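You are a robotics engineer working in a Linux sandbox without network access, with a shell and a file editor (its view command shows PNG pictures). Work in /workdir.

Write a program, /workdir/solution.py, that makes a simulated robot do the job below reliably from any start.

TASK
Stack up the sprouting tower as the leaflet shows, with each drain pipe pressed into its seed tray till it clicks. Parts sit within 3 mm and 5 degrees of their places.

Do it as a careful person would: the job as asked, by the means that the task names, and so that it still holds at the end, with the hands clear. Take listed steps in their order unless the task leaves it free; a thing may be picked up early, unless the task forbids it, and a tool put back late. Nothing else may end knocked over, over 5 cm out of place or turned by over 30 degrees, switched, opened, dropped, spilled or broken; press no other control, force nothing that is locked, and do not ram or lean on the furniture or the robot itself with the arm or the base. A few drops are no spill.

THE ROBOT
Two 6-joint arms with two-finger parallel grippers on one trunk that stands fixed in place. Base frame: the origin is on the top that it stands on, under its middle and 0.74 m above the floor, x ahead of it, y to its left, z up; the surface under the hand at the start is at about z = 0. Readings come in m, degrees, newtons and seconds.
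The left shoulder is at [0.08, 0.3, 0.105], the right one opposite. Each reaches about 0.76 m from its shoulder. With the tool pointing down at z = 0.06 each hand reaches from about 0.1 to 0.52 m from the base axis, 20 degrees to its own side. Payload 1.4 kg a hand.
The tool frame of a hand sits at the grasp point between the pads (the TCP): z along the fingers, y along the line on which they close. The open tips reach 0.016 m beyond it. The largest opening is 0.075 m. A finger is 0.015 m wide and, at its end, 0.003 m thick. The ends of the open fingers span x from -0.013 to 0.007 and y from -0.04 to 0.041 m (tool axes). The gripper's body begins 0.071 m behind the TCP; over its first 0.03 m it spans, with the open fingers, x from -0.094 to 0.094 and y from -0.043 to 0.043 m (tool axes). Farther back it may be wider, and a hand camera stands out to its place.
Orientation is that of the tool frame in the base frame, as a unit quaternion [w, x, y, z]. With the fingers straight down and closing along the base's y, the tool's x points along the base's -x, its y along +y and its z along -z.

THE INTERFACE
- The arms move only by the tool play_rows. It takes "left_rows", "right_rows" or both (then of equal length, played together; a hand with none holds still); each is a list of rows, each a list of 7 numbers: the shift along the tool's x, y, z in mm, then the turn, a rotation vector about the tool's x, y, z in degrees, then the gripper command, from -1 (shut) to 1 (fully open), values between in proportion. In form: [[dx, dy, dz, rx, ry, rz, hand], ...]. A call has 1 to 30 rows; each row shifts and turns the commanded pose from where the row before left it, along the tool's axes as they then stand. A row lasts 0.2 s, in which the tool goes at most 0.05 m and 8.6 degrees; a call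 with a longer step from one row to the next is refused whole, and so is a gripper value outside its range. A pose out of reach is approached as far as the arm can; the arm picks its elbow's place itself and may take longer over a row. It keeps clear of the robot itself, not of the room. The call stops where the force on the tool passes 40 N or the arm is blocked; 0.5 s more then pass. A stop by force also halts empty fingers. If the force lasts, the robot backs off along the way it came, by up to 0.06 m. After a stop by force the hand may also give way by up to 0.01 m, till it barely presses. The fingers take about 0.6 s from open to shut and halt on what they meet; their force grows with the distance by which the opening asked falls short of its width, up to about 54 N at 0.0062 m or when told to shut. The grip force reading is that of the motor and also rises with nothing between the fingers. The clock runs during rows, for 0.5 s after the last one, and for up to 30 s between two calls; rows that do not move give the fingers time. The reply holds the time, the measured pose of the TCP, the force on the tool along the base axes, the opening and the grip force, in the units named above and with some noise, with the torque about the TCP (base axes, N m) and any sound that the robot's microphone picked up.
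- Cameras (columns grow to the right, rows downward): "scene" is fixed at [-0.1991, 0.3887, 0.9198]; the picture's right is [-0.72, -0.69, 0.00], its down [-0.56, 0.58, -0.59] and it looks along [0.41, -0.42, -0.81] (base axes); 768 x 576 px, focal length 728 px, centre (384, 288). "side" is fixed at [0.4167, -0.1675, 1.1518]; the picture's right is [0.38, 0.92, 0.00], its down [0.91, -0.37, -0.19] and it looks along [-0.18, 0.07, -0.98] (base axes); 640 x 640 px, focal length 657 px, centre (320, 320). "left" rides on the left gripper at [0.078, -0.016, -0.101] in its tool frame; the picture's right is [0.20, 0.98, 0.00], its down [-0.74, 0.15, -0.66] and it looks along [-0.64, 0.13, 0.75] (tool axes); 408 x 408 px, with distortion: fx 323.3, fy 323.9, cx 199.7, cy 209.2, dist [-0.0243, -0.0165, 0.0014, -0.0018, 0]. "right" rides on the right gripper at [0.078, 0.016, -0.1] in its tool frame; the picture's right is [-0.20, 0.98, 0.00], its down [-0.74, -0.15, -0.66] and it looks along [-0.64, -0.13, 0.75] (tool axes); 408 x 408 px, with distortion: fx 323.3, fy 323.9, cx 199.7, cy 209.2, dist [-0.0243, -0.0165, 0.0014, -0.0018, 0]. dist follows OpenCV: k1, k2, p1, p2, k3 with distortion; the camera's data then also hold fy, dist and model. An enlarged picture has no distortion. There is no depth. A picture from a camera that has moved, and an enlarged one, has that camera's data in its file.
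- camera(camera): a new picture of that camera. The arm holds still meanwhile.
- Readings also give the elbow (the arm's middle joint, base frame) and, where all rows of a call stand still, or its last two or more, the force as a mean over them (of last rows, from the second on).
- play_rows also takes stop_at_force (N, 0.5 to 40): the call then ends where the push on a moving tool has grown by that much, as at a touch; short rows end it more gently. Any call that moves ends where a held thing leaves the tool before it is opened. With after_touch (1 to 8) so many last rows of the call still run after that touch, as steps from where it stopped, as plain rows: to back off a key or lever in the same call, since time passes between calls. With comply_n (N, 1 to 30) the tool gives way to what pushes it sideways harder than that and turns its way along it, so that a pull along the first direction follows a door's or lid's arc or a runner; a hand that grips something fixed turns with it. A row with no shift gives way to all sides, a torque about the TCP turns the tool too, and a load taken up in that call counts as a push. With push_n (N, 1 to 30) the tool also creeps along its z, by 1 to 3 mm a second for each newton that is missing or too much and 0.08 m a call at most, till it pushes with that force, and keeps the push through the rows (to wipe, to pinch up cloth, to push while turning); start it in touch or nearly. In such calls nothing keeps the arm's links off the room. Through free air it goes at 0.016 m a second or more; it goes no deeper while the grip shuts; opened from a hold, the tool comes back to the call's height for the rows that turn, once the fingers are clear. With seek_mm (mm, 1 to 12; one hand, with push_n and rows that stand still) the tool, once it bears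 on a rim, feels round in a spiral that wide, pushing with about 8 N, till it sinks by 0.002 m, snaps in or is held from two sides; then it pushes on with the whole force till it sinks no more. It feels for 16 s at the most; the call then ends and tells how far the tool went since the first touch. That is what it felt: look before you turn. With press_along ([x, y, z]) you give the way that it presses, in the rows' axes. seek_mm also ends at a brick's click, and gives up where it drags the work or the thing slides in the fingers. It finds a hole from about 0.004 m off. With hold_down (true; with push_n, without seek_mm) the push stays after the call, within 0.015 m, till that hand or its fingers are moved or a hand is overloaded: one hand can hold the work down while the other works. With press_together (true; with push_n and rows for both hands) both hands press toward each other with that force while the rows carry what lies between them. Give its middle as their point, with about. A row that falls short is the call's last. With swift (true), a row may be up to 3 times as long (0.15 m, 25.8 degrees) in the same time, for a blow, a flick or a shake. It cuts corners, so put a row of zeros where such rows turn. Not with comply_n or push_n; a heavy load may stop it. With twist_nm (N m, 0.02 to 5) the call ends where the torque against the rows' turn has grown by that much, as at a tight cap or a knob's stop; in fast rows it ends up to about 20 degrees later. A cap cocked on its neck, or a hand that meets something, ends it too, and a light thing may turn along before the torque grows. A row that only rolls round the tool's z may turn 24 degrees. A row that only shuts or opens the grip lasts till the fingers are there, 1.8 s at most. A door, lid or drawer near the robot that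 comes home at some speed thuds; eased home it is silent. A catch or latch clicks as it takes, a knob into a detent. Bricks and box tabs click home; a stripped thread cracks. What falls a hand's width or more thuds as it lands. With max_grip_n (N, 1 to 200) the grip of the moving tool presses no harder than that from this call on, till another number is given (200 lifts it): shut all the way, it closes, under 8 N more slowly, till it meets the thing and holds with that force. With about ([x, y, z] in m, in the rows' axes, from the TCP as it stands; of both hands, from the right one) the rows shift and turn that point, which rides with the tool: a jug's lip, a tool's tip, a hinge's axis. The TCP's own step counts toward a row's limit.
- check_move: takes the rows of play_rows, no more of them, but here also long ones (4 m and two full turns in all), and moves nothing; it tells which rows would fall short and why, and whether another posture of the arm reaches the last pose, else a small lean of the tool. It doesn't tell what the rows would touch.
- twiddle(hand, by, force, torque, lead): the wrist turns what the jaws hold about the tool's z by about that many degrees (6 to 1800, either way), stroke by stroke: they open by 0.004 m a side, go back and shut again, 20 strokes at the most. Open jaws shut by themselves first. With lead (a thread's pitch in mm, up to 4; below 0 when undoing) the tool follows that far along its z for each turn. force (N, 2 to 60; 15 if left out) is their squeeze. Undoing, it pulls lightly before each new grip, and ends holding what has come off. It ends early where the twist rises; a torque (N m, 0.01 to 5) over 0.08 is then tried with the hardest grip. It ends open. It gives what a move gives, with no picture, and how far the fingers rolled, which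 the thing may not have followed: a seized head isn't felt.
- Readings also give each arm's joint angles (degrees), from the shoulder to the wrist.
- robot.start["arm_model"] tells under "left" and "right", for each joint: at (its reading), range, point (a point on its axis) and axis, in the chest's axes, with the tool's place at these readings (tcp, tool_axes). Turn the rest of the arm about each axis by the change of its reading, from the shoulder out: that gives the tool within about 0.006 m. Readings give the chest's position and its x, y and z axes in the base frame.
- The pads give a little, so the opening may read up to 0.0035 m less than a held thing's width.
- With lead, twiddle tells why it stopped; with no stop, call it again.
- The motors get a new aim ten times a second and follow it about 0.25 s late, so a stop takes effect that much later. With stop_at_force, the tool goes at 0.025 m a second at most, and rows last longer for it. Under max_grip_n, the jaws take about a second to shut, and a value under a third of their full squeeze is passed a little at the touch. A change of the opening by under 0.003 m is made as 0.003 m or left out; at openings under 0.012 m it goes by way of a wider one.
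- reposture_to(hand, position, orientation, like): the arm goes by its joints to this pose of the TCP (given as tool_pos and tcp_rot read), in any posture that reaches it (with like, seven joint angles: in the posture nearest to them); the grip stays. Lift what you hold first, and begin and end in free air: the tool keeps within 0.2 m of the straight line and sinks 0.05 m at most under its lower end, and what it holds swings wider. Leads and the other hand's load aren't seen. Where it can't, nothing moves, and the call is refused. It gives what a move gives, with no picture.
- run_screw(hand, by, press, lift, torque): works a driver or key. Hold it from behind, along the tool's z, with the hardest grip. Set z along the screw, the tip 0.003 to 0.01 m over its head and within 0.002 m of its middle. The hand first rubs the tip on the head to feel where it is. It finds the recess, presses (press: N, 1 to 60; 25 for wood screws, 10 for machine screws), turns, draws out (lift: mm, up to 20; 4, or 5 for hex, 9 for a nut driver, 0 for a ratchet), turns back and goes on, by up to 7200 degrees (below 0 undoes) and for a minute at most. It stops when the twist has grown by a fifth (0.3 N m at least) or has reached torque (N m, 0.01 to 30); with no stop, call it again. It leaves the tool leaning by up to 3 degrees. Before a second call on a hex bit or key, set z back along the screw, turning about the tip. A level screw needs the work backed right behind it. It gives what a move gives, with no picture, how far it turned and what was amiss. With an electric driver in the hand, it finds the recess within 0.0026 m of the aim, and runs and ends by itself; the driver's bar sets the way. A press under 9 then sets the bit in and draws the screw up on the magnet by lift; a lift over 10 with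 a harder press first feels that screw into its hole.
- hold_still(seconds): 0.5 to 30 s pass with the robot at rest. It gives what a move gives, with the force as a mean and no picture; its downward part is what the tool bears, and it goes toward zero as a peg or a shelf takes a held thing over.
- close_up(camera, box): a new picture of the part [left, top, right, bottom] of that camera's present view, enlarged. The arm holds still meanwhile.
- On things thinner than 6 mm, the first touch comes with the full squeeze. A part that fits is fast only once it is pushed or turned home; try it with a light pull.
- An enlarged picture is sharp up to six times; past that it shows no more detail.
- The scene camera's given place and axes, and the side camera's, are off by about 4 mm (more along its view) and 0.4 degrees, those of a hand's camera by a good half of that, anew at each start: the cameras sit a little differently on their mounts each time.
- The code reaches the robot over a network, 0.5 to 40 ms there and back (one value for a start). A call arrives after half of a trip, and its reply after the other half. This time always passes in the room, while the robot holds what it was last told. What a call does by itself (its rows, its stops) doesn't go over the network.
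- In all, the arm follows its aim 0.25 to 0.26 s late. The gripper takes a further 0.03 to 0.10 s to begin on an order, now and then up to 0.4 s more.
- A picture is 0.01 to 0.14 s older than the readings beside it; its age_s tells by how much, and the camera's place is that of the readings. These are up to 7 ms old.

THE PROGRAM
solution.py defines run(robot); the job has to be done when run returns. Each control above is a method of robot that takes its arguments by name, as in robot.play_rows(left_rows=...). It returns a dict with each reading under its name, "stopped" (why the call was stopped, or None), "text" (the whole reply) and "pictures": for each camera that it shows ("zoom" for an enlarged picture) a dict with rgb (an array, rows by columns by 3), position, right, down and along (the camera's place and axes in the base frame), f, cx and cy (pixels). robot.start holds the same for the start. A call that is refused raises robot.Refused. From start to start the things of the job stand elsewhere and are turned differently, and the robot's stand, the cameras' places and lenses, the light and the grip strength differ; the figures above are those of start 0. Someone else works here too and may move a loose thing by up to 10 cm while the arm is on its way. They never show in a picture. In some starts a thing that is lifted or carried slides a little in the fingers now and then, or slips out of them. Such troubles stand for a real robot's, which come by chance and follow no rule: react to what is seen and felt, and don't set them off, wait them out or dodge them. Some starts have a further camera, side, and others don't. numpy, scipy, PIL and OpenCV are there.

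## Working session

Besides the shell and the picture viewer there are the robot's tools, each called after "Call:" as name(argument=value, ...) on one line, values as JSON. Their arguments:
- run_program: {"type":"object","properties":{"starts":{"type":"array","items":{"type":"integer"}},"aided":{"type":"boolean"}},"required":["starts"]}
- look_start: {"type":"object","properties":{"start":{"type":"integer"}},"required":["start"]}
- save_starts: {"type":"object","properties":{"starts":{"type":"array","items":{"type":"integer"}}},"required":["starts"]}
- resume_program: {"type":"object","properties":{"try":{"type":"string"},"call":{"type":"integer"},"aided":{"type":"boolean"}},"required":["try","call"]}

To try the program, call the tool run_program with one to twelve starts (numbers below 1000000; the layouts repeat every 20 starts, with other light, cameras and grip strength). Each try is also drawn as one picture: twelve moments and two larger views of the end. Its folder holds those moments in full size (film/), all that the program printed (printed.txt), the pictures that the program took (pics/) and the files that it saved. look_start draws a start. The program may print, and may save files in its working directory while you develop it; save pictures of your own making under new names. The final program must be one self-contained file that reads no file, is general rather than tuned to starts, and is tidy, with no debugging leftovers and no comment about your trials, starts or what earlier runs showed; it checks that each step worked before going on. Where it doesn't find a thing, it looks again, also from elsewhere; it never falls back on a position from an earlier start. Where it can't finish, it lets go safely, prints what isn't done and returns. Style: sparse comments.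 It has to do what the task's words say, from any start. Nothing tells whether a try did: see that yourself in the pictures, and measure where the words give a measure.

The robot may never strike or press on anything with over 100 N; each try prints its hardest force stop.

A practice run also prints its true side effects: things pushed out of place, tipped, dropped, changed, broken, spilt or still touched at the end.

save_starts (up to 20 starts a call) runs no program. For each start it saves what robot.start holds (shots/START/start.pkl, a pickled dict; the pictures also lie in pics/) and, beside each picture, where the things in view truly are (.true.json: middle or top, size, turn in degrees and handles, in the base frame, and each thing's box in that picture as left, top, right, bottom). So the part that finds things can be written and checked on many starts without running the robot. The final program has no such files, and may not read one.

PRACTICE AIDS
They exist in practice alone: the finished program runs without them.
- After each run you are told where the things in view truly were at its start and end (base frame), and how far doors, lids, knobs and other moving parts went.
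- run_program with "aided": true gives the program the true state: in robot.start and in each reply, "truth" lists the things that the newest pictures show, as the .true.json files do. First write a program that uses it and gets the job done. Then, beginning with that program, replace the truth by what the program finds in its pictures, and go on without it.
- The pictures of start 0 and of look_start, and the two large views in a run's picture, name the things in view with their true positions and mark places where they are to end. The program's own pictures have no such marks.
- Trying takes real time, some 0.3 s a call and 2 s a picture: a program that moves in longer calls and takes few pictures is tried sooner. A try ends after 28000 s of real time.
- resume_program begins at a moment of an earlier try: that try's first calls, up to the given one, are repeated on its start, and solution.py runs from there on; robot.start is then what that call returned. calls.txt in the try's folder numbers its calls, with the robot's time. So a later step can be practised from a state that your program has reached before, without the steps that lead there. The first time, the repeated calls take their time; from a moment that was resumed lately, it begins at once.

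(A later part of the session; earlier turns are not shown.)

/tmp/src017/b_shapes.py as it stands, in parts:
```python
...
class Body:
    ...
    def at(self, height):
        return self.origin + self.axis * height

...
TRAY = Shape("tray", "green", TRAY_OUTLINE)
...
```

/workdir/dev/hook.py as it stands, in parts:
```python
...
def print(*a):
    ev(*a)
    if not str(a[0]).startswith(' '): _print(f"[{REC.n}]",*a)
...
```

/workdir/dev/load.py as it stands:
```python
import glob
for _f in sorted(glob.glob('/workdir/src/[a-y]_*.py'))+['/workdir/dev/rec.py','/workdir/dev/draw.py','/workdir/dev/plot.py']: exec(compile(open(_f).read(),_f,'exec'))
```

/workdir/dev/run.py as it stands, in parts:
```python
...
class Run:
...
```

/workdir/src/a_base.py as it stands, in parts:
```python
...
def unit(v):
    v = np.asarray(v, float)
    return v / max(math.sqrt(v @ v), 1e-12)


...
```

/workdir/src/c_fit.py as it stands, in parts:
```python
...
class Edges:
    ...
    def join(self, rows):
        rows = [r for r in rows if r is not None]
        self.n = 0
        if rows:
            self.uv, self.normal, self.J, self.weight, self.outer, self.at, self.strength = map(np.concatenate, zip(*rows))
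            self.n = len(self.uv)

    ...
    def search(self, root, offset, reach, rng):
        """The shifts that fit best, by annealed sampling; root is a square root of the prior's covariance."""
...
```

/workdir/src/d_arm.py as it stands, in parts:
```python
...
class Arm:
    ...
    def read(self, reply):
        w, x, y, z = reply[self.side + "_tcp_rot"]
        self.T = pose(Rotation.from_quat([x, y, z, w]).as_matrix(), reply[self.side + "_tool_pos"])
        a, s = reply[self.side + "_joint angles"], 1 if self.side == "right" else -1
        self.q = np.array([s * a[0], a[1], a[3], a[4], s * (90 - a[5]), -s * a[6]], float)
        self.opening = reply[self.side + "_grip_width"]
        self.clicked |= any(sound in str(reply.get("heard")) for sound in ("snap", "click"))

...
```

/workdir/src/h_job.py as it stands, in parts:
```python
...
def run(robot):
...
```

Call:
run_program(starts=[70,76,77,82,80,81,84,86,83,87,88,71], aided=true)

```text
start 70: the program ran to its end; ended at 1116 s after 1031 calls; force stops 0; side effects: none; picture: runs/020_start70/film.png
truly, at the start (base frame, m): sprouter basin middle [0.321, -0.118, 0.023], turned 58.0 degrees; seed tray middle [0.232, 0.251, 0.029], turned -159.0 degrees; seed mesh middle [0.437, -0.303, 0.017], turned -90.0 degrees; siphon bell middle [0.276, 0.11, 0.022], turned -133.0 degrees; seed tray middle [0.492, 0.23, 0.029], turned 133.0 degrees; seed mesh middle [0.488, -0.491, 0.017], turned 162.0 degrees; siphon bell middle [0.26, 0.043, 0.022], turned -90.0 degrees; seed tray middle [0.437, 0.043, 0.032], turned -90.0 degrees; seed mesh middle [0.283, -0.504, 0.017], turned 38.0 degrees; siphon bell middle [0.26, -0.001, 0.022], turned -90.0 degrees; sprouter lid middle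 [0.245, -0.335, 0.024], turned 60.0 degrees; drain pipe middle [0.295, 0.058, 0.015], turned -121.0 degrees; drain pipe middle [0.339, 0.045, 0.015], turned -38.0 degrees; drain pipe middle [0.219, 0.156, 0.012], turned 172.0 degrees; sprouting tower mesh board middle [0.365, -0.375, 0.004], turned -90.0 degrees; sprouting tower tray board middle [0.365, 0.115, 0.009], turned -90.0 degrees
truly, at the end (base frame, m): sprouter basin middle [0.322, -0.119, 0.023], turned 58.0 degrees; seed tray middle [0.322, -0.12, 0.062], turned 150.0 degrees; seed mesh middle [0.322, -0.12, 0.099], turned -46.0 degrees; siphon bell middle [0.322, -0.121, 0.144], turned -154.0 degrees; seed tray middle [0.321, -0.121, 0.142], turned 63.0 degrees; seed mesh middle [0.321, -0.121, 0.139], turned -128.0 degrees; siphon bell middle [0.322, -0.121, 0.104], turned -106.0 degrees; seed tray middle [0.322, -0.121, 0.102], turned -116.0 degrees; seed mesh middle [0.321, -0.12, 0.059], turned 118.0 degrees; siphon bell middle [0.322, -0.12, 0.064], turned -99.0 degrees; sprouter lid middle [0.322, -0.12, 0.174], turned 119.0 degrees; drain pipe middle [0.322, -0.121, 0.099], turned 64.0 degrees; drain pipe middle [0.321, -0.121, 0.139], turned 9.0 degrees; drain pipe middle [0.322, -0.12, 0.059], turned -91.0 degrees; berry jam jar middle [0.179, 0.535, 0.022], turned -81.0 degrees; address label middle [0.3, 0.54, 0.075], turned -90.0 degrees
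[705] Setback: the pipe lies otherwise than thought
[716] Setback: the pipe lies otherwise than thought
[727] Setback: the pipe lies otherwise than thought
cpu 89

start 76: the program ran to its end; ended at 945 s after 935 calls; force stops 0; side effects: none; picture: runs/020_start76/film.png
truly, at the start (base frame, m): sprouter basin middle [0.321, -0.112, 0.023], turned 171.0 degrees; seed tray middle [0.266, 0.2, 0.032], turned 167.0 degrees; seed mesh middle [0.416, -0.297, 0.017], turned -95.0 degrees; siphon bell middle [0.26, 0.087, 0.022], turned -90.0 degrees; seed tray middle [0.442, 0.218, 0.032], turned -91.0 degrees; seed mesh middle [0.467, -0.478, 0.016], turned -83.0 degrees; siphon bell middle [0.236, 0.045, 0.022], turned 2.0 degrees; seed tray middle [0.437, 0.043, 0.032], turned -90.0 degrees; seed mesh middle [0.239, -0.479, 0.017], turned 2.0 degrees; siphon bell middle [0.28, -0.013, 0.022], turned -169.0 degrees; sprouter lid middle [0.272, -0.284, 0.024], turned -95.0 degrees; drain pipe middle [0.32, 0.087, 0.022], turned -90.0 degrees; drain pipe middle [0.32, 0.043, 0.022], turned -90.0 degrees; drain pipe middle [0.284, 0.035, 0.016], turned -127.0 degrees; sprouting tower mesh board middle [0.338, -0.362, 0.004], turned -95.0 degrees; sprouting tower tray board middle [0.365, 0.115, 0.009], turned -90.0 degrees
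truly, at the end (base frame, m): sprouter basin middle [0.321, -0.112, 0.023], turned 171.0 degrees; seed tray middle [0.321, -0.112, 0.102], turned 147.0 degrees; seed mesh middle [0.321, -0.114, 0.099], turned -55.0 degrees; siphon bell middle [0.319, -0.112, 0.144], turned -110.0 degrees; seed tray middle [0.321, -0.113, 0.062], turned -119.0 degrees; seed mesh middle [0.319, -0.112, 0.139], turned -24.0 degrees; siphon bell middle [0.321, -0.113, 0.104], turned -18.0 degrees; seed tray middle [0.319, -0.113, 0.142], turned -100.0 degrees; seed mesh middle [0.32, -0.113, 0.059], turned 82.0 degrees; siphon bell middle [0.32, -0.114, 0.064], turned 160.0 degrees; sprouter lid middle [0.32, -0.112, 0.174], turned -45.0 degrees; drain pipe middle [0.321, -0.112, 0.099], turned -150.0 degrees; drain pipe middle [0.321, -0.113, 0.059], turned -98.0 degrees; drain pipe middle [0.319, -0.113, 0.139], turned 121.0 degrees; pepper relish jar middle [0.097, 0.535, 0.022], turned -99.0 degrees; berry jam jar middle [0.179, 0.535, 0.022], turned -81.0 degrees
cpu 72

start 77: the program ran to its end; ended at 1272 s after 1238 calls; force stops 0; side effects: none; picture: runs/020_start77/film.png
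truly, at the start (base frame, m): sprouter basin middle [0.242, -0.172, 0.023], turned 127.0 degrees; seed tray middle [0.231, 0.178, 0.029], turned -56.0 degrees; seed mesh middle [0.437, -0.353, 0.017], turned -90.0 degrees; siphon bell middle [0.275, 0.038, 0.022], turned 69.0 degrees; seed tray middle [0.437, 0.137, 0.032], turned -90.0 degrees; seed mesh middle [0.482, -0.564, 0.017], turned -133.0 degrees; siphon bell middle [0.204, 0.048, 0.013], turned -98.0 degrees; seed tray middle [0.437, -0.007, 0.032], turned -90.0 degrees; seed mesh middle [0.293, -0.497, 0.017], turned -90.0 degrees; siphon bell middle [0.272, -0.045, 0.022], turned -122.0 degrees; sprouter lid middle [0.233, -0.341, 0.024], turned -1.0 degrees; drain pipe middle [0.32, 0.037, 0.022], turned -90.0 degrees; drain pipe middle [0.323, 0.014, 0.015], turned -115.0 degrees; drain pipe middle [0.354, -0.062, 0.015], turned -85.0 degrees; sprouting tower mesh board middle [0.365, -0.425, 0.004], turned -90.0 degrees; label feeder middle [0.326, 0.49, 0.038], turned -90.0 degrees
truly, at the end (base frame, m): sprouter basin middle [0.242, -0.172, 0.023], turned 127.0 degrees; seed tray middle [0.242, -0.171, 0.102], turned -127.0 degrees; seed mesh middle [0.241, -0.171, 0.099], turned -49.0 degrees; siphon bell middle [0.241, -0.171, 0.104], turned 39.0 degrees; seed tray middle [0.243, -0.172, 0.062], turned -110.0 degrees; seed mesh middle [0.24, -0.172, 0.139], turned -63.0 degrees; siphon bell middle [0.241, -0.172, 0.144], turned 3.0 degrees; seed tray middle [0.241, -0.172, 0.142], turned -99.0 degrees; seed mesh middle [0.243, -0.172, 0.059], turned -20.0 degrees; siphon bell middle [0.243, -0.172, 0.064], turned -140.0 degrees; sprouter lid middle [0.242, -0.173, 0.174], turned 69.0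 degrees; drain pipe middle [0.243, -0.172, 0.059], turned -109.0 degrees; drain pipe middle [0.242, -0.171, 0.099], turned 113.0 degrees; drain pipe middle [0.241, -0.172, 0.139], turned -50.0 degrees; plum jam jar middle [0.179, 0.565, 0.022], turned -90.0 degrees; address label middle [0.3, 0.49, 0.075], turned -90.0 degrees
[407] Setback: the fingers did not get round the pipe
[456] Setback: the fingers did not get round the pipe
[465] Setback: the pipe lies otherwise than thought
[515] Setback: the fingers did not get round the pipe
cpu 104

start 82: the program ran to its end; ended at 1203 s after 1077 calls; force stops 0; side effects: none; picture: runs/020_start82/film.png
truly, at the start (base frame, m): sprouter basin middle [0.267, -0.064, 0.023], turned -176.0 degrees; seed tray middle [0.263, 0.244, 0.032], turned 30.0 degrees; seed mesh middle [0.376, -0.213, 0.017], turned -13.0 degrees; siphon bell middle [0.21, 0.137, 0.022], turned -90.0 degrees; seed tray middle [0.447, 0.256, 0.031], turned 71.0 degrees; seed mesh middle [0.376, -0.434, 0.017], turned -139.0 degrees; siphon bell middle [0.21, 0.093, 0.022], turned -90.0 degrees; seed tray middle [0.387, 0.093, 0.032], turned -90.0 degrees; seed mesh middle [0.181, -0.39, 0.017], turned 104.0 degrees; siphon bell middle [0.21, 0.049, 0.022], turned -90.0 degrees; sprouter lid middle [0.234, -0.246, 0.024], turned -91.0 degrees; drain pipe middle [0.27, 0.137, 0.022], turned -90.0 degrees; drain pipe middle [0.276, 0.072, 0.015], turned 136.0 degrees; drain pipe middle [0.256, 0.015, 0.007], turned -94.0 degrees; sprouting tower mesh board middle [0.306, -0.319, 0.004], turned -91.0 degrees; sprouting tower tray board middle [0.315, 0.165, 0.009], turned -90.0 degrees
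truly, at the end (base frame, m): sprouter basin middle [0.267, -0.064, 0.023], turned -176.0 degrees; seed tray middle [0.267, -0.064, 0.062], turned 12.0 degrees; seed mesh middle [0.267, -0.065, 0.059], turned 26.0 degrees; siphon bell middle [0.266, -0.064, 0.144], turned -109.0 degrees; seed tray middle [0.266, -0.064, 0.142], turned 38.0 degrees; seed mesh middle [0.265, -0.064, 0.099], turned -65.0 degrees; siphon bell middle [0.266, -0.064, 0.104], turned -113.0 degrees; seed tray middle [0.266, -0.064, 0.102], turned -111.0 degrees; seed mesh middle [0.265, -0.064, 0.139], turned -137.0 degrees; siphon bell middle [0.267, -0.065, 0.064], turned -100.0 degrees; sprouter lid middle [0.266, -0.064, 0.174], turned -31.0 degrees; drain pipe middle [0.267, -0.064, 0.059], turned -116.0 degrees; drain pipe middle [0.266, -0.064, 0.099], turned -169.0 degrees; drain pipe middle [0.266, -0.064, 0.139], turned -124.0 degrees; address label middle [0.25, 0.59, 0.075], turned -90.0 degrees; label feeder middle [0.276, 0.59, 0.038], turned -90.0 degrees
cpu 96

start 80: the program ran to its end; ended at 1045 s after 973 calls; force stops 0; side effects: none; picture: runs/020_start80/film.png
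truly, at the start (base frame, m): sprouter basin middle [0.261, -0.133, 0.023], turned -29.0 degrees; seed tray middle [0.245, 0.259, 0.031], turned 52.0 degrees; seed mesh middle [0.387, -0.303, 0.017], turned -90.0 degrees; siphon bell middle [0.191, 0.123, 0.022], turned -147.0 degrees; seed tray middle [0.452, 0.25, 0.029], turned 93.0 degrees; seed mesh middle [0.382, -0.492, 0.017], turned -115.0 degrees; siphon bell middle [0.214, 0.073, 0.022], turned -138.0 degrees; seed tray middle [0.387, 0.043, 0.032], turned -90.0 degrees; seed mesh middle [0.172, -0.484, 0.016], turned -130.0 degrees; siphon bell middle [0.434, 0.133, 0.022], turned 91.0 degrees; sprouter lid middle [0.243, -0.303, 0.024], turned -90.0 degrees; drain pipe middle [0.21, 0.029, 0.015], turned -40.0 degrees; drain pipe middle [0.356, 0.153, 0.015], turned -44.0 degrees; drain pipe middle [0.306, 0.014, 0.015], turned -38.0 degrees; sprouting tower mesh board middle [0.315, -0.375, 0.004], turned -90.0 degrees; sprouting tower tray board middle [0.315, 0.115, 0.009], turned -90.0 degrees
truly, at the end (base frame, m): sprouter basin middle [0.261, -0.133, 0.023], turned -29.0 degrees; seed tray middle [0.26, -0.133, 0.062], turned 15.0 degrees; seed mesh middle [0.259, -0.132, 0.059], turned -50.0 degrees; siphon bell middle [0.26, -0.134, 0.104], turned -178.0 degrees; seed tray middle [0.26, -0.132, 0.142], turned 42.0 degrees; seed mesh middle [0.259, -0.132, 0.139], turned -45.0 degrees; siphon bell middle [0.259, -0.132, 0.064], turned -170.0 degrees; seed tray middle [0.26, -0.133, 0.102], turned -100.0 degrees; seed mesh middle [0.26, -0.134, 0.099], turned -21.0 degrees; siphon bell middle [0.259, -0.132, 0.144], turned 80.0 degrees; sprouter lid middle [0.26, -0.133, 0.174], turned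 -19.0 degrees; drain pipe middle [0.26, -0.133, 0.099], turned 18.0 degrees; drain pipe middle [0.26, -0.132, 0.139], turned 51.0 degrees; drain pipe middle [0.26, -0.133, 0.059], turned 176.0 degrees; address label middle [0.25, 0.54, 0.075], turned -90.0 degrees; label feeder middle [0.276, 0.54, 0.038], turned -90.0 degrees
cpu 79

start 81: the program ran to its end; ended at 1141 s after 1072 calls; force stops 0; side effects: none; picture: runs/020_start81/film.png
truly, at the start (base frame, m): sprouter basin middle [0.286, -0.124, 0.023], turned -90.0 degrees; seed tray middle [0.248, 0.21, 0.031], turned -18.0 degrees; seed mesh middle [0.411, -0.3, 0.017], turned -90.0 degrees; siphon bell middle [0.281, 0.089, 0.022], turned -176.0 degrees; seed tray middle [0.496, 0.255, 0.029], turned -10.0 degrees; seed mesh middle [0.39, -0.453, 0.017], turned -174.0 degrees; siphon bell middle [0.202, 0.085, 0.013], turned 79.0 degrees; seed tray middle [0.437, 0.043, 0.032], turned -90.0 degrees; seed mesh middle [0.224, -0.516, 0.016], turned 57.0 degrees; siphon bell middle [0.272, -0.009, 0.022], turned 148.0 degrees; sprouter lid middle [0.223, -0.294, 0.024], turned -54.0 degrees; drain pipe middle [0.35, 0.031, 0.015], turned 156.0 degrees; drain pipe middle [0.287, 0.052, 0.015], turned 149.0 degrees; drain pipe middle [0.32, -0.001, 0.022], turned -90.0 degrees; sprouting tower mesh board middle [0.339, -0.372, 0.004], turned -90.0 degrees; sprouting tower tray board middle [0.365, 0.115, 0.009], turned -90.0 degrees
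truly, at the end (base frame, m): sprouter basin middle [0.286, -0.124, 0.023], turned -90.0 degrees; seed tray middle [0.286, -0.125, 0.102], turned -59.0 degrees; seed mesh middle [0.286, -0.124, 0.059], turned -51.0 degrees; siphon bell middle [0.286, -0.125, 0.104], turned 164.0 degrees; seed tray middle [0.285, -0.125, 0.142], turned -121.0 degrees; seed mesh middle [0.286, -0.125, 0.099], turned -104.0 degrees; siphon bell middle [0.284, -0.125, 0.144], turned -54.0 degrees; seed tray middle [0.286, -0.123, 0.062], turned -110.0 degrees; seed mesh middle [0.284, -0.126, 0.139], turned 156.0 degrees; siphon bell middle [0.286, -0.124, 0.064], turned 127.0 degrees; sprouter lid middle [0.285, -0.124, 0.174], turned 16.0 degrees; drain pipe middle [0.285, -0.125, 0.139], turned 1.0 degrees; drain pipe middle [0.286, -0.125, 0.099], turned 39.0 degrees; drain pipe middle [0.286, -0.123, 0.059], turned -153.0 degrees; berry jam jar middle [0.179, 0.535, 0.022], turned -81.0 degrees; sprouting tower mesh board middle [0.339, -0.372, 0.004], turned -90.0 degrees
[78] Setback: the tray is not where it was
[762] Setback: no free path for the right arm
[915] Setback: the bell has gone from its place
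cpu 100

start 84: the program ran to its end; ended at 1059 s after 1019 calls; force stops 0; side effects: none; picture: runs/020_start84/film.png
truly, at the start (base frame, m): sprouter basin middle [0.318, -0.132, 0.023], turned -29.0 degrees; seed tray middle [0.306, 0.222, 0.032], turned -174.0 degrees; seed mesh middle [0.397, -0.296, 0.017], turned -88.0 degrees; siphon bell middle [0.26, 0.087, 0.022], turned -90.0 degrees; seed tray middle [0.49, 0.214, 0.03], turned -62.0 degrees; seed mesh middle [0.423, -0.475, 0.017], turned -58.0 degrees; siphon bell middle [0.26, 0.043, 0.022], turned -90.0 degrees; seed tray middle [0.437, 0.043, 0.032], turned -90.0 degrees; seed mesh middle [0.248, -0.514, 0.016], turned 83.0 degrees; siphon bell middle [0.26, -0.001, 0.022], turned -90.0 degrees; sprouter lid middle [0.236, -0.324, 0.024], turned -162.0 degrees; drain pipe middle [0.222, 0.051, 0.01], turned 151.0 degrees; drain pipe middle [0.335, 0.133, 0.015], turned 131.0 degrees; drain pipe middle [0.32, -0.001, 0.022], turned -90.0 degrees; sprouting tower mesh board middle [0.327, -0.37, 0.004], turned -88.0 degrees; sprouting tower tray board middle [0.365, 0.115, 0.009], turned -90.0 degrees
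truly, at the end (base frame, m): sprouter basin middle [0.318, -0.132, 0.023], turned -29.0 degrees; seed tray middle [0.318, -0.132, 0.062], turned 148.0 degrees; seed mesh middle [0.317, -0.131, 0.059], turned -58.0 degrees; siphon bell middle [0.318, -0.131, 0.144], turned -130.0 degrees; seed tray middle [0.318, -0.132, 0.142], turned -180.0 degrees; seed mesh middle [0.318, -0.131, 0.139], turned -8.0 degrees; siphon bell middle [0.319, -0.131, 0.104], turned -121.0 degrees; seed tray middle [0.319, -0.131, 0.102], turned -109.0 degrees; seed mesh middle [0.319, -0.131, 0.099], turned 163.0 degrees; siphon bell middle [0.318, -0.131, 0.064], turned -118.0 degrees; sprouter lid middle [0.319, -0.132, 0.174], turned -162.0 degrees; drain pipe middle [0.318, -0.132, 0.139], turned -21.0 degrees; drain pipe middle [0.319, -0.131, 0.099], turned 132.0 degrees; drain pipe middle [0.318, -0.132, 0.059], turned -162.0 degrees; sprouting tower mesh board middle [0.327, -0.37, 0.004], turned -88.0 degrees
cpu 75

start 86: the program ran to its end; ended at 1057 s after 1036 calls; force stops 0; side effects: none; picture: runs/020_start86/film.png
truly, at the start (base frame, m): sprouter basin middle [0.295, -0.127, 0.023], turned -82.0 degrees; seed tray middle [0.299, 0.228, 0.032], turned -111.0 degrees; seed mesh middle [0.437, -0.303, 0.017], turned -90.0 degrees; siphon bell middle [0.239, 0.092, 0.022], turned -157.0 degrees; seed tray middle [0.496, 0.225, 0.029], turned 162.0 degrees; seed mesh middle [0.477, -0.459, 0.017], turned 145.0 degrees; siphon bell middle [0.26, 0.043, 0.022], turned -90.0 degrees; seed tray middle [0.437, 0.043, 0.032], turned -90.0 degrees; seed mesh middle [0.278, -0.513, 0.017], turned -47.0 degrees; siphon bell middle [0.26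, -0.001, 0.022], turned -90.0 degrees; sprouter lid middle [0.283, -0.344, 0.024], turned -106.0 degrees; drain pipe middle [0.32, 0.087, 0.022], turned -90.0 degrees; drain pipe middle [0.32, 0.043, 0.022], turned -90.0 degrees; drain pipe middle [0.351, -0.009, 0.015], turned -32.0 degrees; sprouting tower mesh board middle [0.365, -0.375, 0.004], turned -90.0 degrees; sprouting tower tray board middle [0.365, 0.115, 0.009], turned -90.0 degrees
truly, at the end (base frame, m): sprouter basin middle [0.295, -0.127, 0.023], turned -82.0 degrees; seed tray middle [0.295, -0.128, 0.062], turned -139.0 degrees; seed mesh middle [0.294, -0.129, 0.059], turned -50.0 degrees; siphon bell middle [0.294, -0.127, 0.144], turned 174.0 degrees; seed tray middle [0.294, -0.126, 0.142], turned 50.0 degrees; seed mesh middle [0.294, -0.126, 0.139], turned -165.0 degrees; siphon bell middle [0.294, -0.127, 0.104], turned -110.0 degrees; seed tray middle [0.295, -0.127, 0.102], turned -119.0 degrees; seed mesh middle [0.294, -0.127, 0.099], turned 43.0 degrees; siphon bell middle [0.294, -0.128, 0.064], turned -116.0 degrees; sprouter lid middle [0.295, -0.127, 0.174], turned -56.0 degrees; drain pipe middle [0.295, -0.127, 0.099], turned -120.0 degrees; drain pipe middle [0.295, -0.128, 0.059], turned -151.0 degrees; drain pipe middle [0.294, -0.126, 0.139], turned -127.0 degrees; pepper relish jar middle [0.097, 0.535, 0.022], turned -99.0 degrees; berry jam jar middle [0.179, 0.535, 0.022], turned -81.0 degrees
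[717] Setback: the pipe lies otherwise than thought
[726] Setback: the pipe lies otherwise than thought
cpu 83

start 83: the program ran to its end; ended at 1017 s after 974 calls; force stops 0; side effects: none; picture: runs/020_start83/film.png
truly, at the start (base frame, m): sprouter basin middle [0.282, -0.119, 0.023], turned -101.0 degrees; seed tray middle [0.314, 0.204, 0.032], turned -178.0 degrees; seed mesh middle [0.437, -0.303, 0.017], turned -90.0 degrees; siphon bell middle [0.26, 0.087, 0.022], turned -90.0 degrees; seed tray middle [0.477, 0.237, 0.03], turned -8.0 degrees; seed mesh middle [0.454, -0.462, 0.017], turned 86.0 degrees; siphon bell middle [0.26, 0.043, 0.022], turned -90.0 degrees; seed tray middle [0.437, 0.043, 0.032], turned -90.0 degrees; seed mesh middle [0.261, -0.457, 0.017], turned 107.0 degrees; siphon bell middle [0.26, -0.001, 0.022], turned -90.0 degrees; sprouter lid middle [0.222, -0.303, 0.023], turned -163.0 degrees; drain pipe middle [0.32, 0.087, 0.022], turned -90.0 degrees; drain pipe middle [0.411, 0.139, 0.015], turned 32.0 degrees; drain pipe middle [0.355, -0.064, 0.008], turned 90.0 degrees; sprouting tower mesh board middle [0.365, -0.375, 0.004], turned -90.0 degrees; sprouting tower tray board middle [0.365, 0.115, 0.009], turned -90.0 degrees
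truly, at the end (base frame, m): sprouter basin middle [0.282, -0.119, 0.023], turned -101.0 degrees; seed tray middle [0.282, -0.12, 0.062], turned 162.0 degrees; seed mesh middle [0.282, -0.12, 0.099], turned -49.0 degrees; siphon bell middle [0.283, -0.119, 0.144], turned -110.0 degrees; seed tray middle [0.282, -0.119, 0.142], turned -118.0 degrees; seed mesh middle [0.283, -0.119, 0.139], turned 146.0 degrees; siphon bell middle [0.282, -0.12, 0.104], turned -109.0 degrees; seed tray middle [0.282, -0.12, 0.102], turned -109.0 degrees; seed mesh middle [0.282, -0.12, 0.059], turned -173.0 degrees; siphon bell middle [0.282, -0.12, 0.064], turned -111.0 degrees; sprouter lid middle [0.282, -0.119, 0.174], turned -83.0 degrees; drain pipe middle [0.282, -0.12, 0.059], turned -128.0 degrees; drain pipe middle [0.282, -0.119, 0.139], turned 177.0 degrees; drain pipe middle [0.282, -0.12, 0.099], turned -76.0 degrees; sprouting tower mesh board middle [0.365, -0.375, 0.004], turned -90.0 degrees
cpu 78

start 87: the program ran to its end; ended at 1103 s after 1020 calls; force stops 0; side effects: none; picture: runs/020_start87/film.png
truly, at the start (base frame, m): sprouter basin middle [0.339, -0.11, 0.023], turned -88.0 degrees; seed tray middle [0.27, 0.186, 0.032], turned -107.0 degrees; seed mesh middle [0.423, -0.293, 0.017], turned -87.0 degrees; siphon bell middle [0.26, 0.087, 0.022], turned -90.0 degrees; seed tray middle [0.476, 0.223, 0.03], turned -64.0 degrees; seed mesh middle [0.428, -0.467, 0.017], turned -91.0 degrees; siphon bell middle [0.26, 0.043, 0.022], turned -90.0 degrees; seed tray middle [0.437, 0.043, 0.032], turned -90.0 degrees; seed mesh middle [0.238, -0.491, 0.017], turned -104.0 degrees; siphon bell middle [0.196, 0.065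, 0.013], turned 82.0 degrees; sprouter lid middle [0.28, -0.3, 0.024], turned -87.0 degrees; drain pipe middle [0.32, 0.087, 0.022], turned -90.0 degrees; drain pipe middle [0.337, 0.032, 0.015], turned -62.0 degrees; drain pipe middle [0.32, -0.001, 0.022], turned -90.0 degrees; sprouting tower mesh board middle [0.355, -0.368, 0.004], turned -87.0 degrees; sprouting tower tray board middle [0.365, 0.115, 0.009], turned -90.0 degrees
truly, at the end (base frame, m): sprouter basin middle [0.339, -0.11, 0.023], turned -88.0 degrees; seed tray middle [0.338, -0.11, 0.062], turned -146.0 degrees; seed mesh middle [0.338, -0.11, 0.099], turned -57.0 degrees; siphon bell middle [0.338, -0.11, 0.104], turned -120.0 degrees; seed tray middle [0.338, -0.109, 0.142], turned -174.0 degrees; seed mesh middle [0.338, -0.11, 0.139], turned -38.0 degrees; siphon bell middle [0.338, -0.111, 0.064], turned -119.0 degrees; seed tray middle [0.338, -0.11, 0.102], turned -120.0 degrees; seed mesh middle [0.338, -0.112, 0.059], turned -35.0 degrees; siphon bell middle [0.339, -0.11, 0.144], turned -106.0 degrees; sprouter lid middle [0.338, -0.11, 0.174], turned -57.0 degrees; drain pipe middle [0.338, -0.11, 0.099], turned -132.0 degrees; drain pipe middle [0.338, -0.109, 0.139], turned 102.0 degrees; drain pipe middle [0.338, -0.11, 0.059], turned -131.0 degrees; address label middle [0.3, 0.54, 0.075], turned -90.0 degrees; label feeder middle [0.326, 0.54, 0.038], turned -90.0 degrees
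cpu 84

start 88: the program ran to its end; ended at 1118 s after 1079 calls; force stops 0; side effects: none; picture: runs/020_start88/film.png
truly, at the start (base frame, m): sprouter basin middle [0.344, -0.181, 0.023], turned -120.0 degrees; seed tray middle [0.263, 0.17, 0.031], turned -56.0 degrees; seed mesh middle [0.405, -0.387, 0.017], turned 64.0 degrees; siphon bell middle [0.392, 0.108, 0.022], turned 85.0 degrees; seed tray middle [0.508, 0.136, 0.031], turned -93.0 degrees; seed mesh middle [0.446, -0.547, 0.017], turned 143.0 degrees; siphon bell middle [0.26, -0.007, 0.022], turned -90.0 degrees; seed tray middle [0.437, -0.007, 0.032], turned -90.0 degrees; seed mesh middle [0.221, -0.56, 0.016], turned 18.0 degrees; siphon bell middle [0.233, -0.051, 0.022], turned -120.0 degrees; sprouter lid middle [0.238, -0.386, 0.024], turned -40.0 degrees; drain pipe middle [0.296, -0.032, 0.015], turned -172.0 degrees; drain pipe middle [0.209, -0.036, 0.007], turned -21.0 degrees; drain pipe middle [0.338, -0.033, 0.015], turned 179.0 degrees; sprouting tower mesh board middle [0.356, -0.436, 0.004], turned -90.0 degrees; label feeder middle [0.326, 0.49, 0.038], turned -90.0 degrees
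truly, at the end (base frame, m): sprouter basin middle [0.344, -0.181, 0.023], turned -120.0 degrees; seed tray middle [0.344, -0.182, 0.062], turned -126.0 degrees; seed mesh middle [0.342, -0.182, 0.099], turned 90.0 degrees; siphon bell middle [0.343, -0.179, 0.144], turned 56.0 degrees; seed tray middle [0.343, -0.18, 0.142], turned 168.0 degrees; seed mesh middle [0.343, -0.179, 0.139], turned -168.0 degrees; siphon bell middle [0.342, -0.182, 0.104], turned -119.0 degrees; seed tray middle [0.343, -0.181, 0.102], turned -113.0 degrees; seed mesh middle [0.344, -0.184, 0.059], turned 109.0 degrees; siphon bell middle [0.344, -0.183, 0.064], turned -148.0 degrees; sprouter lid middle [0.342, -0.18, 0.174], turned 20.0 degrees; drain pipe middle [0.344, -0.182, 0.059], turned 23.0 degrees; drain pipe middle [0.343, -0.181, 0.099], turned 140.0 degrees; berry jam jar middle [0.179, 0.485, 0.022], turned -81.0 degrees; pepper relish jar middle [0.097, 0.485, 0.022], turned -99.0 degrees; address label middle [0.3, 0.49, 0.075], turned -90.0 degrees
[55] Setback: the pipe lies otherwise than thought
[378] Setback: the tray lies otherwise than thought
[699] Setback: the left arm stopped: out of reach
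cpu 89

start 71: the program ran to its end; ended at 1086 s after 1021 calls; force stops 0; side effects: none; picture: runs/020_start71/film.png
truly, at the start (base frame, m): sprouter basin middle [0.318, -0.169, 0.023], turned 111.0 degrees; seed tray middle [0.247, 0.199, 0.032], turned 9.0 degrees; seed mesh middle [0.384, -0.346, 0.017], turned -92.0 degrees; siphon bell middle [0.23, 0.055, 0.022], turned -81.0 degrees; seed tray middle [0.387, 0.137, 0.032], turned -90.0 degrees; seed mesh middle [0.385, -0.539, 0.017], turned -51.0 degrees; siphon bell middle [0.269, 0.103, 0.022], turned -64.0 degrees; seed tray middle [0.387, -0.007, 0.032], turned -90.0 degrees; seed mesh middle [0.236, -0.485, 0.017], turned -92.0 degrees; siphon bell middle [0.22, -0.027, 0.022], turned -96.0 degrees; sprouter lid middle [0.24, -0.341, 0.024], turned -92.0 degrees; drain pipe middle [0.294, 0.059, 0.016], turned 129.0 degrees; drain pipe middle [0.17, -0.029, 0.007], turned 152.0 degrees; drain pipe middle [0.288, -0.059, 0.016], turned -142.0 degrees; sprouting tower mesh board middle [0.31, -0.415, 0.004], turned -92.0 degrees; sprouting tower leaflet middle [0.573, -0.178, 0.133], turned -90.0 degrees
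truly, at the end (base frame, m): sprouter basin middle [0.318, -0.169, 0.023], turned 111.0 degrees; seed tray middle [0.319, -0.168, 0.102], turned -32.0 degrees; seed mesh middle [0.319, -0.169, 0.059], turned -52.0 degrees; siphon bell middle [0.319, -0.169, 0.104], turned -109.0 degrees; seed tray middle [0.318, -0.168, 0.062], turned -119.0 degrees; seed mesh middle [0.318, -0.167, 0.139], turned 19.0 degrees; siphon bell middle [0.318, -0.167, 0.144], turned -94.0 degrees; seed tray middle [0.319, -0.167, 0.142], turned -100.0 degrees; seed mesh middle [0.32, -0.17, 0.099], turned -11.0 degrees; siphon bell middle [0.318, -0.169, 0.064], turned -128.0 degrees; sprouter lid middle [0.318, -0.168, 0.174], turned -15.0 degrees; drain pipe middle [0.318, -0.168, 0.059], turned 15.0 degrees; drain pipe middle [0.319, -0.167, 0.139], turned -153.0 degrees; drain pipe middle [0.319, -0.168, 0.099], turned -2.0 degrees; address label middle [0.25, 0.49, 0.075], turned -90.0 degrees; berry jam jar middle [0.129, 0.485, 0.022], turned -81.0 degrees
[337] Setback: the pipe can't be seen in the fingers
[972] Setback: the lid is not where it was
cpu 84
```

```bash
cd /workdir; cat dev/pl2.py | head -40; grep -n "TRUE" runs/020_start88/events.txt | tail -8 | cut -c1-600; python3 dev/pl2.py 020_start88 | cut -c1-220
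```

```text
import sys,re
for run in sys.argv[1:]:
    run,*rng=run.split(':');a,b=(map(int,rng) if rng else (0,99999));out=[];cur=None;last={}
    for l in open(f'/workdir/runs/{run}/events.txt'):
        if l[0]!='[': continue
        n=int(l[1:].split()[0]);t=l.split('] ',1)[1].strip()
        if not a<=n<=b: continue
        if t.startswith('> place'): cur=[f'{n} {t.split()[2][0]}'];out.append(cur);pend={};continue
        if cur is None: continue
        if t.startswith('TRUE'):
            for m in re.finditer(r'(\w+)\((-?\d+),(-?\d+),(\d+)/(\d+)',t):
                z=int(m[4]);v=f'{m[1][0]}({m[2]},{m[3]},{z}/{m[5]})'.replace('-0','0')
                pend[m[1],z if m[1]=='tray' and z in (62,102) else 0]=v
        elif t.startswith(('look','stack','inspect','press')) or 'trying' in t:
            if t.startswith('press') and 'True' not in t: continue
            cur+=list(pend.values());pend={};cur.append(re.sub(' +',' ',t.replace('look ','').replace(' True','').replace('press','P'))+';')
            if t.startswith('inspect') or 'trying' in t: cur.append(f'<{n}');cur=None
    print(run)
    for c in out: print(' '.join(c))
1233:[1064 1093s]     TRUE bell(-2,-1,104/0)
1234:[1066 1094s]     TRUE lid(-2,1,179/2)
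1235:[1067 1095s]     TRUE lid(-2,1,177/2)
1236:[1068 1096s]     TRUE lid(-3,1,176/1)
1237:[1069 1097s]     TRUE bell(-1,2,144/0) mesh(-1,2,139/0)
1238:[1070 1098s]     TRUE lid(-2,1,179/2)
1239:[1071 1098s]     TRUE lid(-2,1,175/1)
1242:[1073 1099s]     TRUE lid(-2,1,174/0)
020_start88
115 r t(6,-3,122/2) stack 80 [0. 0. 0.]; t(-5,-6,83/3) 6.9 21.1 2.8; t(-3,-4,71/1) 4.6 9.4 1.2; t(0,-1,75/2) 0.2 13.4 1.7; t(0,-1,63/1) 0.2 1.6 0.9; t(0,-1,62/0) inspect tray 0.70 0.6 -0.1 0.1; <153
207 r p(-1,-3,80/4) 1.6 20.4 3.1; p(1,-2,70/3) 1.1 11.1 1.7; p(-1,-1,69/2) 0.6 9.4 1.3; p(-1,-1,61/1) 0.2 2.1 0.5; p(0,-1,59/1) P 20 [-0.8 -0.4 -3.2]; p(0,-1,59/0) inspect pipe 0.76 0.1 -0.0 0.1; <247
267 r m(-3,-4,114/7) 2.2 54.9 7.2; m(-2,-3,104/6) 1.4 45.4 5.9; m(-2,-2,103/6) 0.5 44.5 6.0; m(-2,-2,89/4) 0.5 30.2 4.2; m(-1,-1,74/2) 0.4 15.0 1.7; m(-2,-2,62/1) 1.1 2.2 0.7; m(-1,-2,62/1) 0.5 2.4 0.5; m(-1,-1,59/0) ins
331 r b(-4,-3,98/3) 2.5 34.6 3.8; b(-1,-2,87/2) 0.6 24.2 2.4; b(-2,-2,78/1) 1.0 15.6 1.0; b(-1,-1,78/1) 0.3 14.9 1.1; b(0,-2,70/1) 0.7 6.3 0.6; b(0,-2,64/0) m(0,-3,59/0) inspect bell 0.63 0.8 0.5 0.7; <372
394 r t(-9,-1,141/2) stack 156 [ 0.7 2.4 -0. ]; t(-5,-5,124/3) 5.2 21.3 3.5; t(-1,-2,114/1) 2.0 10.9 2.3; t(-1,0,117/2) 1.0 13.6 3.0; t(-1,0,103/1) 0.4 0.7 0.3; t(-1,0,102/0) inspect tray 0.57 1.2 -0.4 0.4; <439
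498 r p(-1,-4,119/5) 3.8 19.9 4.0; p(-2,-2,108/2) 2.0 8.6 1.5; p(-2,1,109/2) 1.5 9.7 1.4; p(-1,0,109/2) 0.6 10.1 1.5; p(-1,0,100/1) 0.2 0.9 0.7; p(-1,0,99/1) P 16 [-0.6 0.2 -1.7]; p(-1,0,99/0) inspect pipe 0.70 0.4 0.2 0
558 r m(-6,-2,153/9) 3.3 55.1 8.8; m(-2,-2,144/7) 1.1 45.6 7.1; m(-2,-1,142/7) 1.0 43.2 6.6; m(-3,-1,129/4) 0.7 29.9 3.7; m(-2,-1,117/1) 0.6 17.8 1.7; m(-2,-1,101/2) 0.7 1.5 2.1; m(-2,-1,99/0) inspect mesh 0.88 0.4 -0.9 
632 r b(-6,-3,139/4) 3.0 35.1 4.8; b(-3,-1,129/2) 0.5 25.3 3.0; b(-2,-1,118/0) 0.1 14.7 0.8; b(-2,0,108/2) 0.5 5.0 1.5; b(-2,-1,104/0) inspect bell 0.76 0.8 0.4 0.9; <674
723 r t(-8,-8,175/2) stack 112 [ 0.2 2.4 -0.1]; t(-5,-4,164/4) 4.0 21.7 4.2; t(-3,-2,153/2) 2.1 10.5 2.0; t(-1,-1,154/3) 0.6 12.0 2.5; t(0,0,143/0) 0.5 1.1 0.2; t(0,0,142/0) inspect tray 0.66 1.5 -0.2 0.6; <758
819 r p(-2,-3,158/5) 3.3 19.1 4.3; p(-2,-2,147/3) 2.3 8.7 1.7; p(-1,-1,150/3) 0.8 11.0 1.9; p(-1,0,141/1) t(-1,0,142/0) 0.2 2.0 0.4; p(-1,0,139/0) P 20 [ 0. -0.9 -3.2]; inspect pipe 0.71 0.4 -0.1 0.0; <859
877 r m(-6,-2,195/11) 3.7 55.9 9.3; m(-4,-1,184/9) 1.7 44.4 7.1; m(-3,0,184/9) 0.1 44.7 8.6; m(-2,0,169/6) 0.3 30.5 6.1; m(-3,0,154/3) 0.8 15.4 2.8; m(-2,0,143/0) 0.1 4.1 0.5; m(-2,0,139/0) inspect mesh 0.83 0.1 -0.7 0.4
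954 r b(-5,-4,180/5) 4.2 36.0 5.1; b(-3,-3,168/3) 2.5 24.3 2.5; b(-4,0,169/3) 1.3 24.8 2.6; 0.5 25.0 2.6; b(-4,0,160/2) 0.7 16.6 3.0; b(-3,0,150/0) m(-3,0,139/0) 0.2 6.5 1.2; b(-1,-1,104/0) m(0,1,139/0) t(-1,1,142/0) p(-
1030 r l(-4,0,211/3) stack 124 [-0.3 0.4 -0. ]; l(-6,3,198/5) 4.0 22.8 4.6; l(-3,2,186/3) 1.1 11.1 2.7; l(-1,0,188/4) 1.2 12.7 3.3; l(-3,1,189/4) 0.6 14.4 3.6; l(-2,1,175/1) b(-1,2,144/0) m(-1,2,139/0) 0.6 1.2 0.4; l(-2,
```

```bash
cd /workdir && python3 dev/pl2.py 020_start88:950:1030 | cut -c1-700; cat > dev/fin.py <<'EOF'
import sys,re,glob,numpy as np,collections
st=collections.defaultdict(list)
for d in sorted(sum((glob.glob(f'/workdir/runs/{a}*') for a in sys.argv[1:]),[])):
    last={}
    for l in open(d+'/events.txt'):
        if 'TRUE' in l:
            for m in re.finditer(r'(\w+)\((-?\d+),(-?\d+),(\d+)/(\d+)',l):
                z=int(m[4]);seat={'tray':62,'pipe':59,'mesh':59,'bell':64,'lid':174}.get(m[1])
                if seat and (z-seat)%40==0 and abs(int(m[2]))<9 and abs(int(m[3]))<9: last[m[1],z]=(int(m[2]),int(m[3]))
    print(d[-11:],' '.join(f'{k[0][0]}{k[1]}{v}'.replace(' ','') for k,v in last.items() if np.hypot(*v)>2.1))
    for k,v in last.items(): st[k].append(v)
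for k in sorted(st): v=np.array(st[k]);print(k,len(v),v.mean(0).round(1),v.std(0).round(1),np.hypot(*v.T).max().round(1))
EOF
python3 dev/fin.py 019 020; grep -n "TRUE" -B3 -A12 dev/hook.py | sed -n 1,60p
```

```text
020_start88
954 r b(-5,-4,180/5) 4.2 36.0 5.1; b(-3,-3,168/3) 2.5 24.3 2.5; b(-4,0,169/3) 1.3 24.8 2.6; 0.5 25.0 2.6; b(-4,0,160/2) 0.7 16.6 3.0; b(-3,0,150/0) m(-3,0,139/0) 0.2 6.5 1.2; b(-1,-1,104/0) m(0,1,139/0) t(-1,1,142/0) p(-1,1,139/0) inspect bell 0.71 0.8 0.3 1.0; <1013
1030 r
019_start50 m139(-2,1) t142(-1,2)
019_start52 m99(0,3) m59(-1,2)
019_start53 m59(-2,2) b64(-1,2)
019_start54 t102(2,1) p99(2,1) m99(3,1) b104(2,1)
019_start56 
019_start57 m99(-2,1) t102(-2,1) p99(-2,1) b104(-2,1) t142(-2,2)
019_start58 t142(-1,2) m139(-2,2) t182(-7,-5) p139(-1,2) l214(1,2)
019_start59 
019_start62 
019_start65 m99(-3,0) m59(-2,1) b64(-2,1) m179(-3,-1) m139(-2,2) b144(-2,1)
019_start69 m59(-1,-2) m139(-2,-2) b144(-1,-2)
020_start70 t62(1,-2) p59(1,-2) t102(1,-2) p99(1,-2) m139(-1,-2) b104(1,-2) p139(-1,-2) m179(-1,-3)
020_start71 m99(2,-1) t142(1,2) p139(1,2)
020_start76 b64(-1,-2) t142(-2,-1) p139(-2,-1) m179(-2,-1)
020_start77 m179(-2,1)
020_start80 m59(-2,1) b64(-2,1) m139(-2,1) b144(-2,1)
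020_start81 m139(-2,-2) b144(-2,-1)
020_start82 
020_start83 
020_start84 l214(3,-2)
020_start86 m59(-1,-2)
020_start87 m59(-1,-2) l214(1,-3)
020_start88 m59(0,-3) m139(-1,2) m99(-2,-1) b104(-2,-1) m179(-4,-1) b144(-1,2) l174(-2,1)
('bell', 64) 21 [-0.4 -0.1] [0.8 1.1] 2.2
('bell', 104) 21 [-0.4  0. ] [1. 1.] 2.2
('bell', 144) 19 [-0.7  0.4] [0.9 1.1] 2.2
('lid', 174) 19 [-0.3  0.1] [0.8 0.6] 2.2
('lid', 214) 3 [ 1.7 -1. ] [0.9 2.2] 3.6
('mesh', 59) 21 [-0.7 -0.2] [0.9 1.3] 3.0
('mesh', 99) 21 [-0.5  0. ] [1.4 1.1] 3.2
('mesh', 139) 20 [-1.   0.4] [1.1 1.2] 2.8
('mesh', 179) 10 [-1.5 -0.4] [1.4 1.1] 4.1
('pipe', 59) 21 [-0.1  0. ] [0.6 0.9] 2.2
('pipe', 99) 21 [-0.2  0.2] [1.  0.9] 2.2
('pipe', 139) 19 [-0.5  0.2] [0.9 1. ] 2.2
('tray', 62) 21 [-0.1  0. ] [0.6 0.9] 2.2
('tray', 102) 21 [-0.2  0.2] [1.  0.9] 2.2
('tray', 142) 21 [-0.6  0.4] [0.9 1.1] 2.8
('tray', 182) 2 [-4.  -2.5] [3.  2.5] 8.6
22-        b=[k[1] for k in KNOWN if 'basin' in k[0]]
23-        if b and np.linalg.norm((c-b[-1])[:2])<0.012 and 'basin' not in t['name']: out.append(f"{t['name'].split()[-1]}({(c-b[-1])[0]*1e3:.0f},{(c-b[-1])[1]*1e3:.0f},{c[2]*1e3:.0f}/{t['tilt']})")
24-        elif REC.n>3 and c[2]<0.045: out.append(f"{t['name'].split()[-1]}@{c}/{t.get('tilt')}")
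25:    if out: ev('    TRUE',*out)
26-class Rec:
27-    def __init__(s,robot): s._r=robot; s.start=robot.start; s.Refused=robot.Refused; s.n=0; s.t=0
28-    def __getattr__(s,name):
29-        f=getattr(s._r,name)
30-        def call(**k):
31-            s.n+=1
32-            r=f(**k); s.t=r.get('time_s',s.t)
33-            if s.n==1: ev('keys',list(r))
34-            if r.get('truth'): watch_truth(r['truth'])
35-            if name!='close_up':
36-                LOG.append(dict(n=s.n,call=name,args=k,r={a:b for a,b in r.items() if a!='pictures'}))
37-                for l in r['text'].split('\n'):
```

```bash
cd /workdir && cat > dev/fin2.py <<'EOF'
import sys,re,glob,numpy as np,collections
rows=[]
for d in sorted(sum((glob.glob(f'/workdir/runs/{a}*') for a in sys.argv[1:]),[])):
    last={};tier=None;snap={}
    for l in open(d+'/events.txt'):
        if 'TRUE' in l:
            for m in re.finditer(r'(\w+)\((-?\d+),(-?\d+),(\d+)/(\d+)',l):
                z=int(m[4]);seat={'tray':62,'pipe':59,'mesh':59,'bell':64,'lid':174}.get(m[1])
                v=np.array([int(m[2]),int(m[3])])
                last[m[1],'any']=v
                if seat and (z-seat)%40==0: last[m[1],(z-seat)//40]=v
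        m=re.search(r'> place (\w+)',l)
        if '> inspect' in l or 'inspect ' in l and '>' not in l:
            m=re.search(r'inspect (tray|pipe|mesh|bell) \d',l)
            if m:
                if m[1]=='tray': tier=0 if tier is None else tier+1
                snap[m[1],tier]=dict(last)
    for k in range(3):
        try:
            t0=snap['tray',k]['tray',k];t1=snap['pipe',k]['tray',k];t2=snap['mesh',k]['tray',k];t3=snap['bell',k]['tray',k]
            rows.append([*t0,*t1,*t2,*t3,*(snap['mesh',k]['mesh',k]-t2),*(snap['bell',k]['mesh',k]-t3),*(snap['bell',k]['bell',k]-t3),k])
        except KeyError as e: pass
r=np.array(rows,float);print(len(r))
for i,n in enumerate(['tray placed','tray after pipe','tray after mesh','tray after bell','mesh-tray placed','mesh-tray after bell','bell-tray']):
    v=r[:,2*i:2*i+2];print(n,v.mean(0).round(2),v.std(0).round(2),'rms',np.sqrt((v**2).sum(1).mean()).round(2))
for i in range(3): print('moved by step',i,np.sqrt(((r[:,2*i+2:2*i+4]-r[:,2*i:2*i+2])**2).sum(1).mean()).round(2))
print('mesh moved by bell',np.sqrt(((r[:,10:12]-r[:,8:10])**2).sum(1).mean()).round(2))
for k in range(3): v=r[r[:,-1]==k];print(k,v.mean(0).round(1))
EOF
python3 dev/fin2.py 019 020
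```

```text
0Traceback (most recent call last):
  File "/workdir/dev/fin2.py", line 25, in <module>
    v=r[:,2*i:2*i+2];print(n,v.mean(0).round(2),v.std(0).round(2),'rms',np.sqrt((v**2).sum(1).mean()).round(2))
      ~^^^^^^^^^^^^^
IndexError: too many indices for array: array is 1-dimensional, but 2 were indexed
```

```bash
cd /workdir && grep -n "inspect" runs/020_start88/events.txt | head -4; sed -i "s/if '> inspect' in l or 'inspect ' in l and '>' not in l:/if 'inspect' in l:/; s/r'inspect (tray|pipe|mesh|bell) \\\\d'/r'inspect +(tray|pipe|mesh|bell) +\\\\d'/" dev/fin2.py; python3 dev/fin2.py 019 020
```

```text
135:[153 196s]      fit inspect basin 0.70 n164 d0.21 moved [-0.4 -0.2  0.3] 0.1
136:[153 196s]      fit inspect tray 0.70 n226 d0.46 moved [-0.4 -0.4 -0.1] 0.1
137:[153 196s]    inspect tray 0.70 0.6 -0.1 0.1
245:[246 298s]      fit inspect tray 0.75 n214 d0.28 moved [-3.5 -1.7  0.8] 0.3
0Traceback (most recent call last):
  File "/workdir/dev/fin2.py", line 25, in <module>
    v=r[:,2*i:2*i+2];print(n,v.mean(0).round(2),v.std(0).round(2),'rms',np.sqrt((v**2).sum(1).mean()).round(2))
      ~^^^^^^^^^^^^^
IndexError: too many indices for array: array is 1-dimensional, but 2 were indexed
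```

```bash
cd /workdir && sed -i "s/if 'inspect' in l:/if 'inspect' in l and ' fit ' not in l:/" dev/fin2.py; python3 dev/fin2.py 019 020
```

```text
60
tray placed [-0.2   0.02] [0.75 0.88] rms 1.18
tray after pipe [-0.2   0.17] [0.81 0.93] rms 1.26
tray after mesh [-0.25  0.17] [0.83 0.92] rms 1.27
tray after bell [-0.27  0.17] [0.83 0.92] rms 1.28
mesh-tray placed [-0.63 -0.15] [0.6  0.57] rms 1.06
mesh-tray after bell [-0.47 -0.1 ] [0.74 0.83] rms 1.21
bell-tray [-0.28 -0.12] [0.52 0.69] rms 0.91
moved by step 0 0.62
moved by step 1 0.29
moved by step 2 0.39
mesh moved by bell 1.09
0 [-0.2 -0.4  0.  -0.1 -0.  -0.  -0.1  0.  -0.8 -0.4 -0.6 -0.2 -0.4 -0.2
  0. ]
1 [-0.2  0.2 -0.2  0.2 -0.2  0.2 -0.2  0.2 -0.5 -0.  -0.3 -0.1 -0.2 -0.1
  1. ]
2 [-0.2  0.2 -0.4  0.4 -0.5  0.4 -0.5  0.3 -0.6 -0.1 -0.5  0.1 -0.3  0.1
  2. ]
```

```bash
cd /workdir && cat > dev/fin3.py <<'EOF'
exec(open('/workdir/dev/run.py').read())
rows=[]
for d in sorted(sum((glob.glob(f'/workdir/runs/{a}*') for a in sys.argv[1:]),[])):
    last={};tier=None;R=Run(os.path.basename(d));lk=None
    for l in open(d+'/events.txt'):
        if l[0]!='[': continue
        n=int(l[1:].split()[0])
        if 'TRUE' in l:
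            for m in re.finditer(r'(\w+)\((-?\d+),(-?\d+),(\d+)/(\d+)',l):
                z=int(m[4]);seat={'tray':62,'pipe':59,'mesh':59,'bell':64,'lid':174}.get(m[1])
                v=np.array([int(m[2]),int(m[3])]);last[m[1],'any']=v
                if seat and (z-seat)%40==0: last[m[1],(z-seat)//40]=v
        if '   look' in l: lk=n;before=dict(last)
        if 'inspect' in l and ' fit ' not in l:
            m=re.search(r'inspect +(tray|pipe|mesh|bell) +\d',l)
            if m and m[1]=='tray': tier=0 if tier is None else tier+1
            if m and m[1] in('mesh','bell') and (m[1],tier) in last and ('tray',tier) in last:
                T=R.views[lk][0];f=[x for x in R.fits if lk in x['n'] or lk-1 in x['n']]
                tr=[x['out'] for x in f if x['out'].shape is TRAY][-1];held=[x['out'] for x in f if x['out'].shape.name==m[1]][-1]
                ray=unit((tr.origin-T[:3,3])*[1,1,0])[:2];B=np.array([ray,[-ray[1],ray[0]]])
                est=(held.middle-tr.at((held.middle-tr.origin)@tr.axis))[:2]*1e3
                rows.append([m[1]=='bell',*ray,*B@(before[m[1],'any']-before['tray',tier]),*B@est,*B@(last[m[1],tier]-last['tray',tier]),*B@(last['mesh',tier]-last['tray',tier])])
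r=np.array(rows,float)
np.set_printoptions(suppress=True,linewidth=150)
for k in (0,1):
    v=r[r[:,0]==k][:,1:];print(len(v),'ray | true at last look | est | final | mesh final\n',v.mean(0).round(2),'\n',v.std(0).round(2),'err std',(v[:,2:4]-v[:,4:6]).std(0).round(2))
EOF
python3 dev/fin3.py 019 020
```

```text
Traceback (most recent call last):
  File "/workdir/dev/fin3.py", line 22, in <module>
    rows.append([m[1]=='bell',*ray,*B@(before[m[1],'any']-before['tray',tier]),*B@est,*B@(last[m[1],tier]-last['tray',tier]),*B@(last['mesh',tier]-last['tray',tier])])
                                                          ~~~~~~^^^^^^^^^^^^^
KeyError: ('tray', 0)
```

```bash
cd /workdir && sed -i "s/and ('tray',tier) in last:/and ('tray',tier) in before:/" dev/fin3.py; python3 dev/fin3.py 019 020
```

```text
60 ray | true at last look | est | final | mesh final
 [ 0.88  0.45 -0.36  0.14  0.32  0.06 -0.64  0.16 -0.64  0.16] 
 [0.06 0.12 0.7  0.55 0.51 0.43 0.65 0.51 0.65 0.51] err std [0.5  0.35]
61 ray | true at last look | est | final | mesh final
 [ 0.87  0.47 -0.58  0.07 -0.63 -0.02 -0.3   0.04 -0.46  0.15] 
 [0.06 0.11 0.9  0.66 0.75 0.51 0.55 0.66 0.67 0.89] err std [0.49 0.44]
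```

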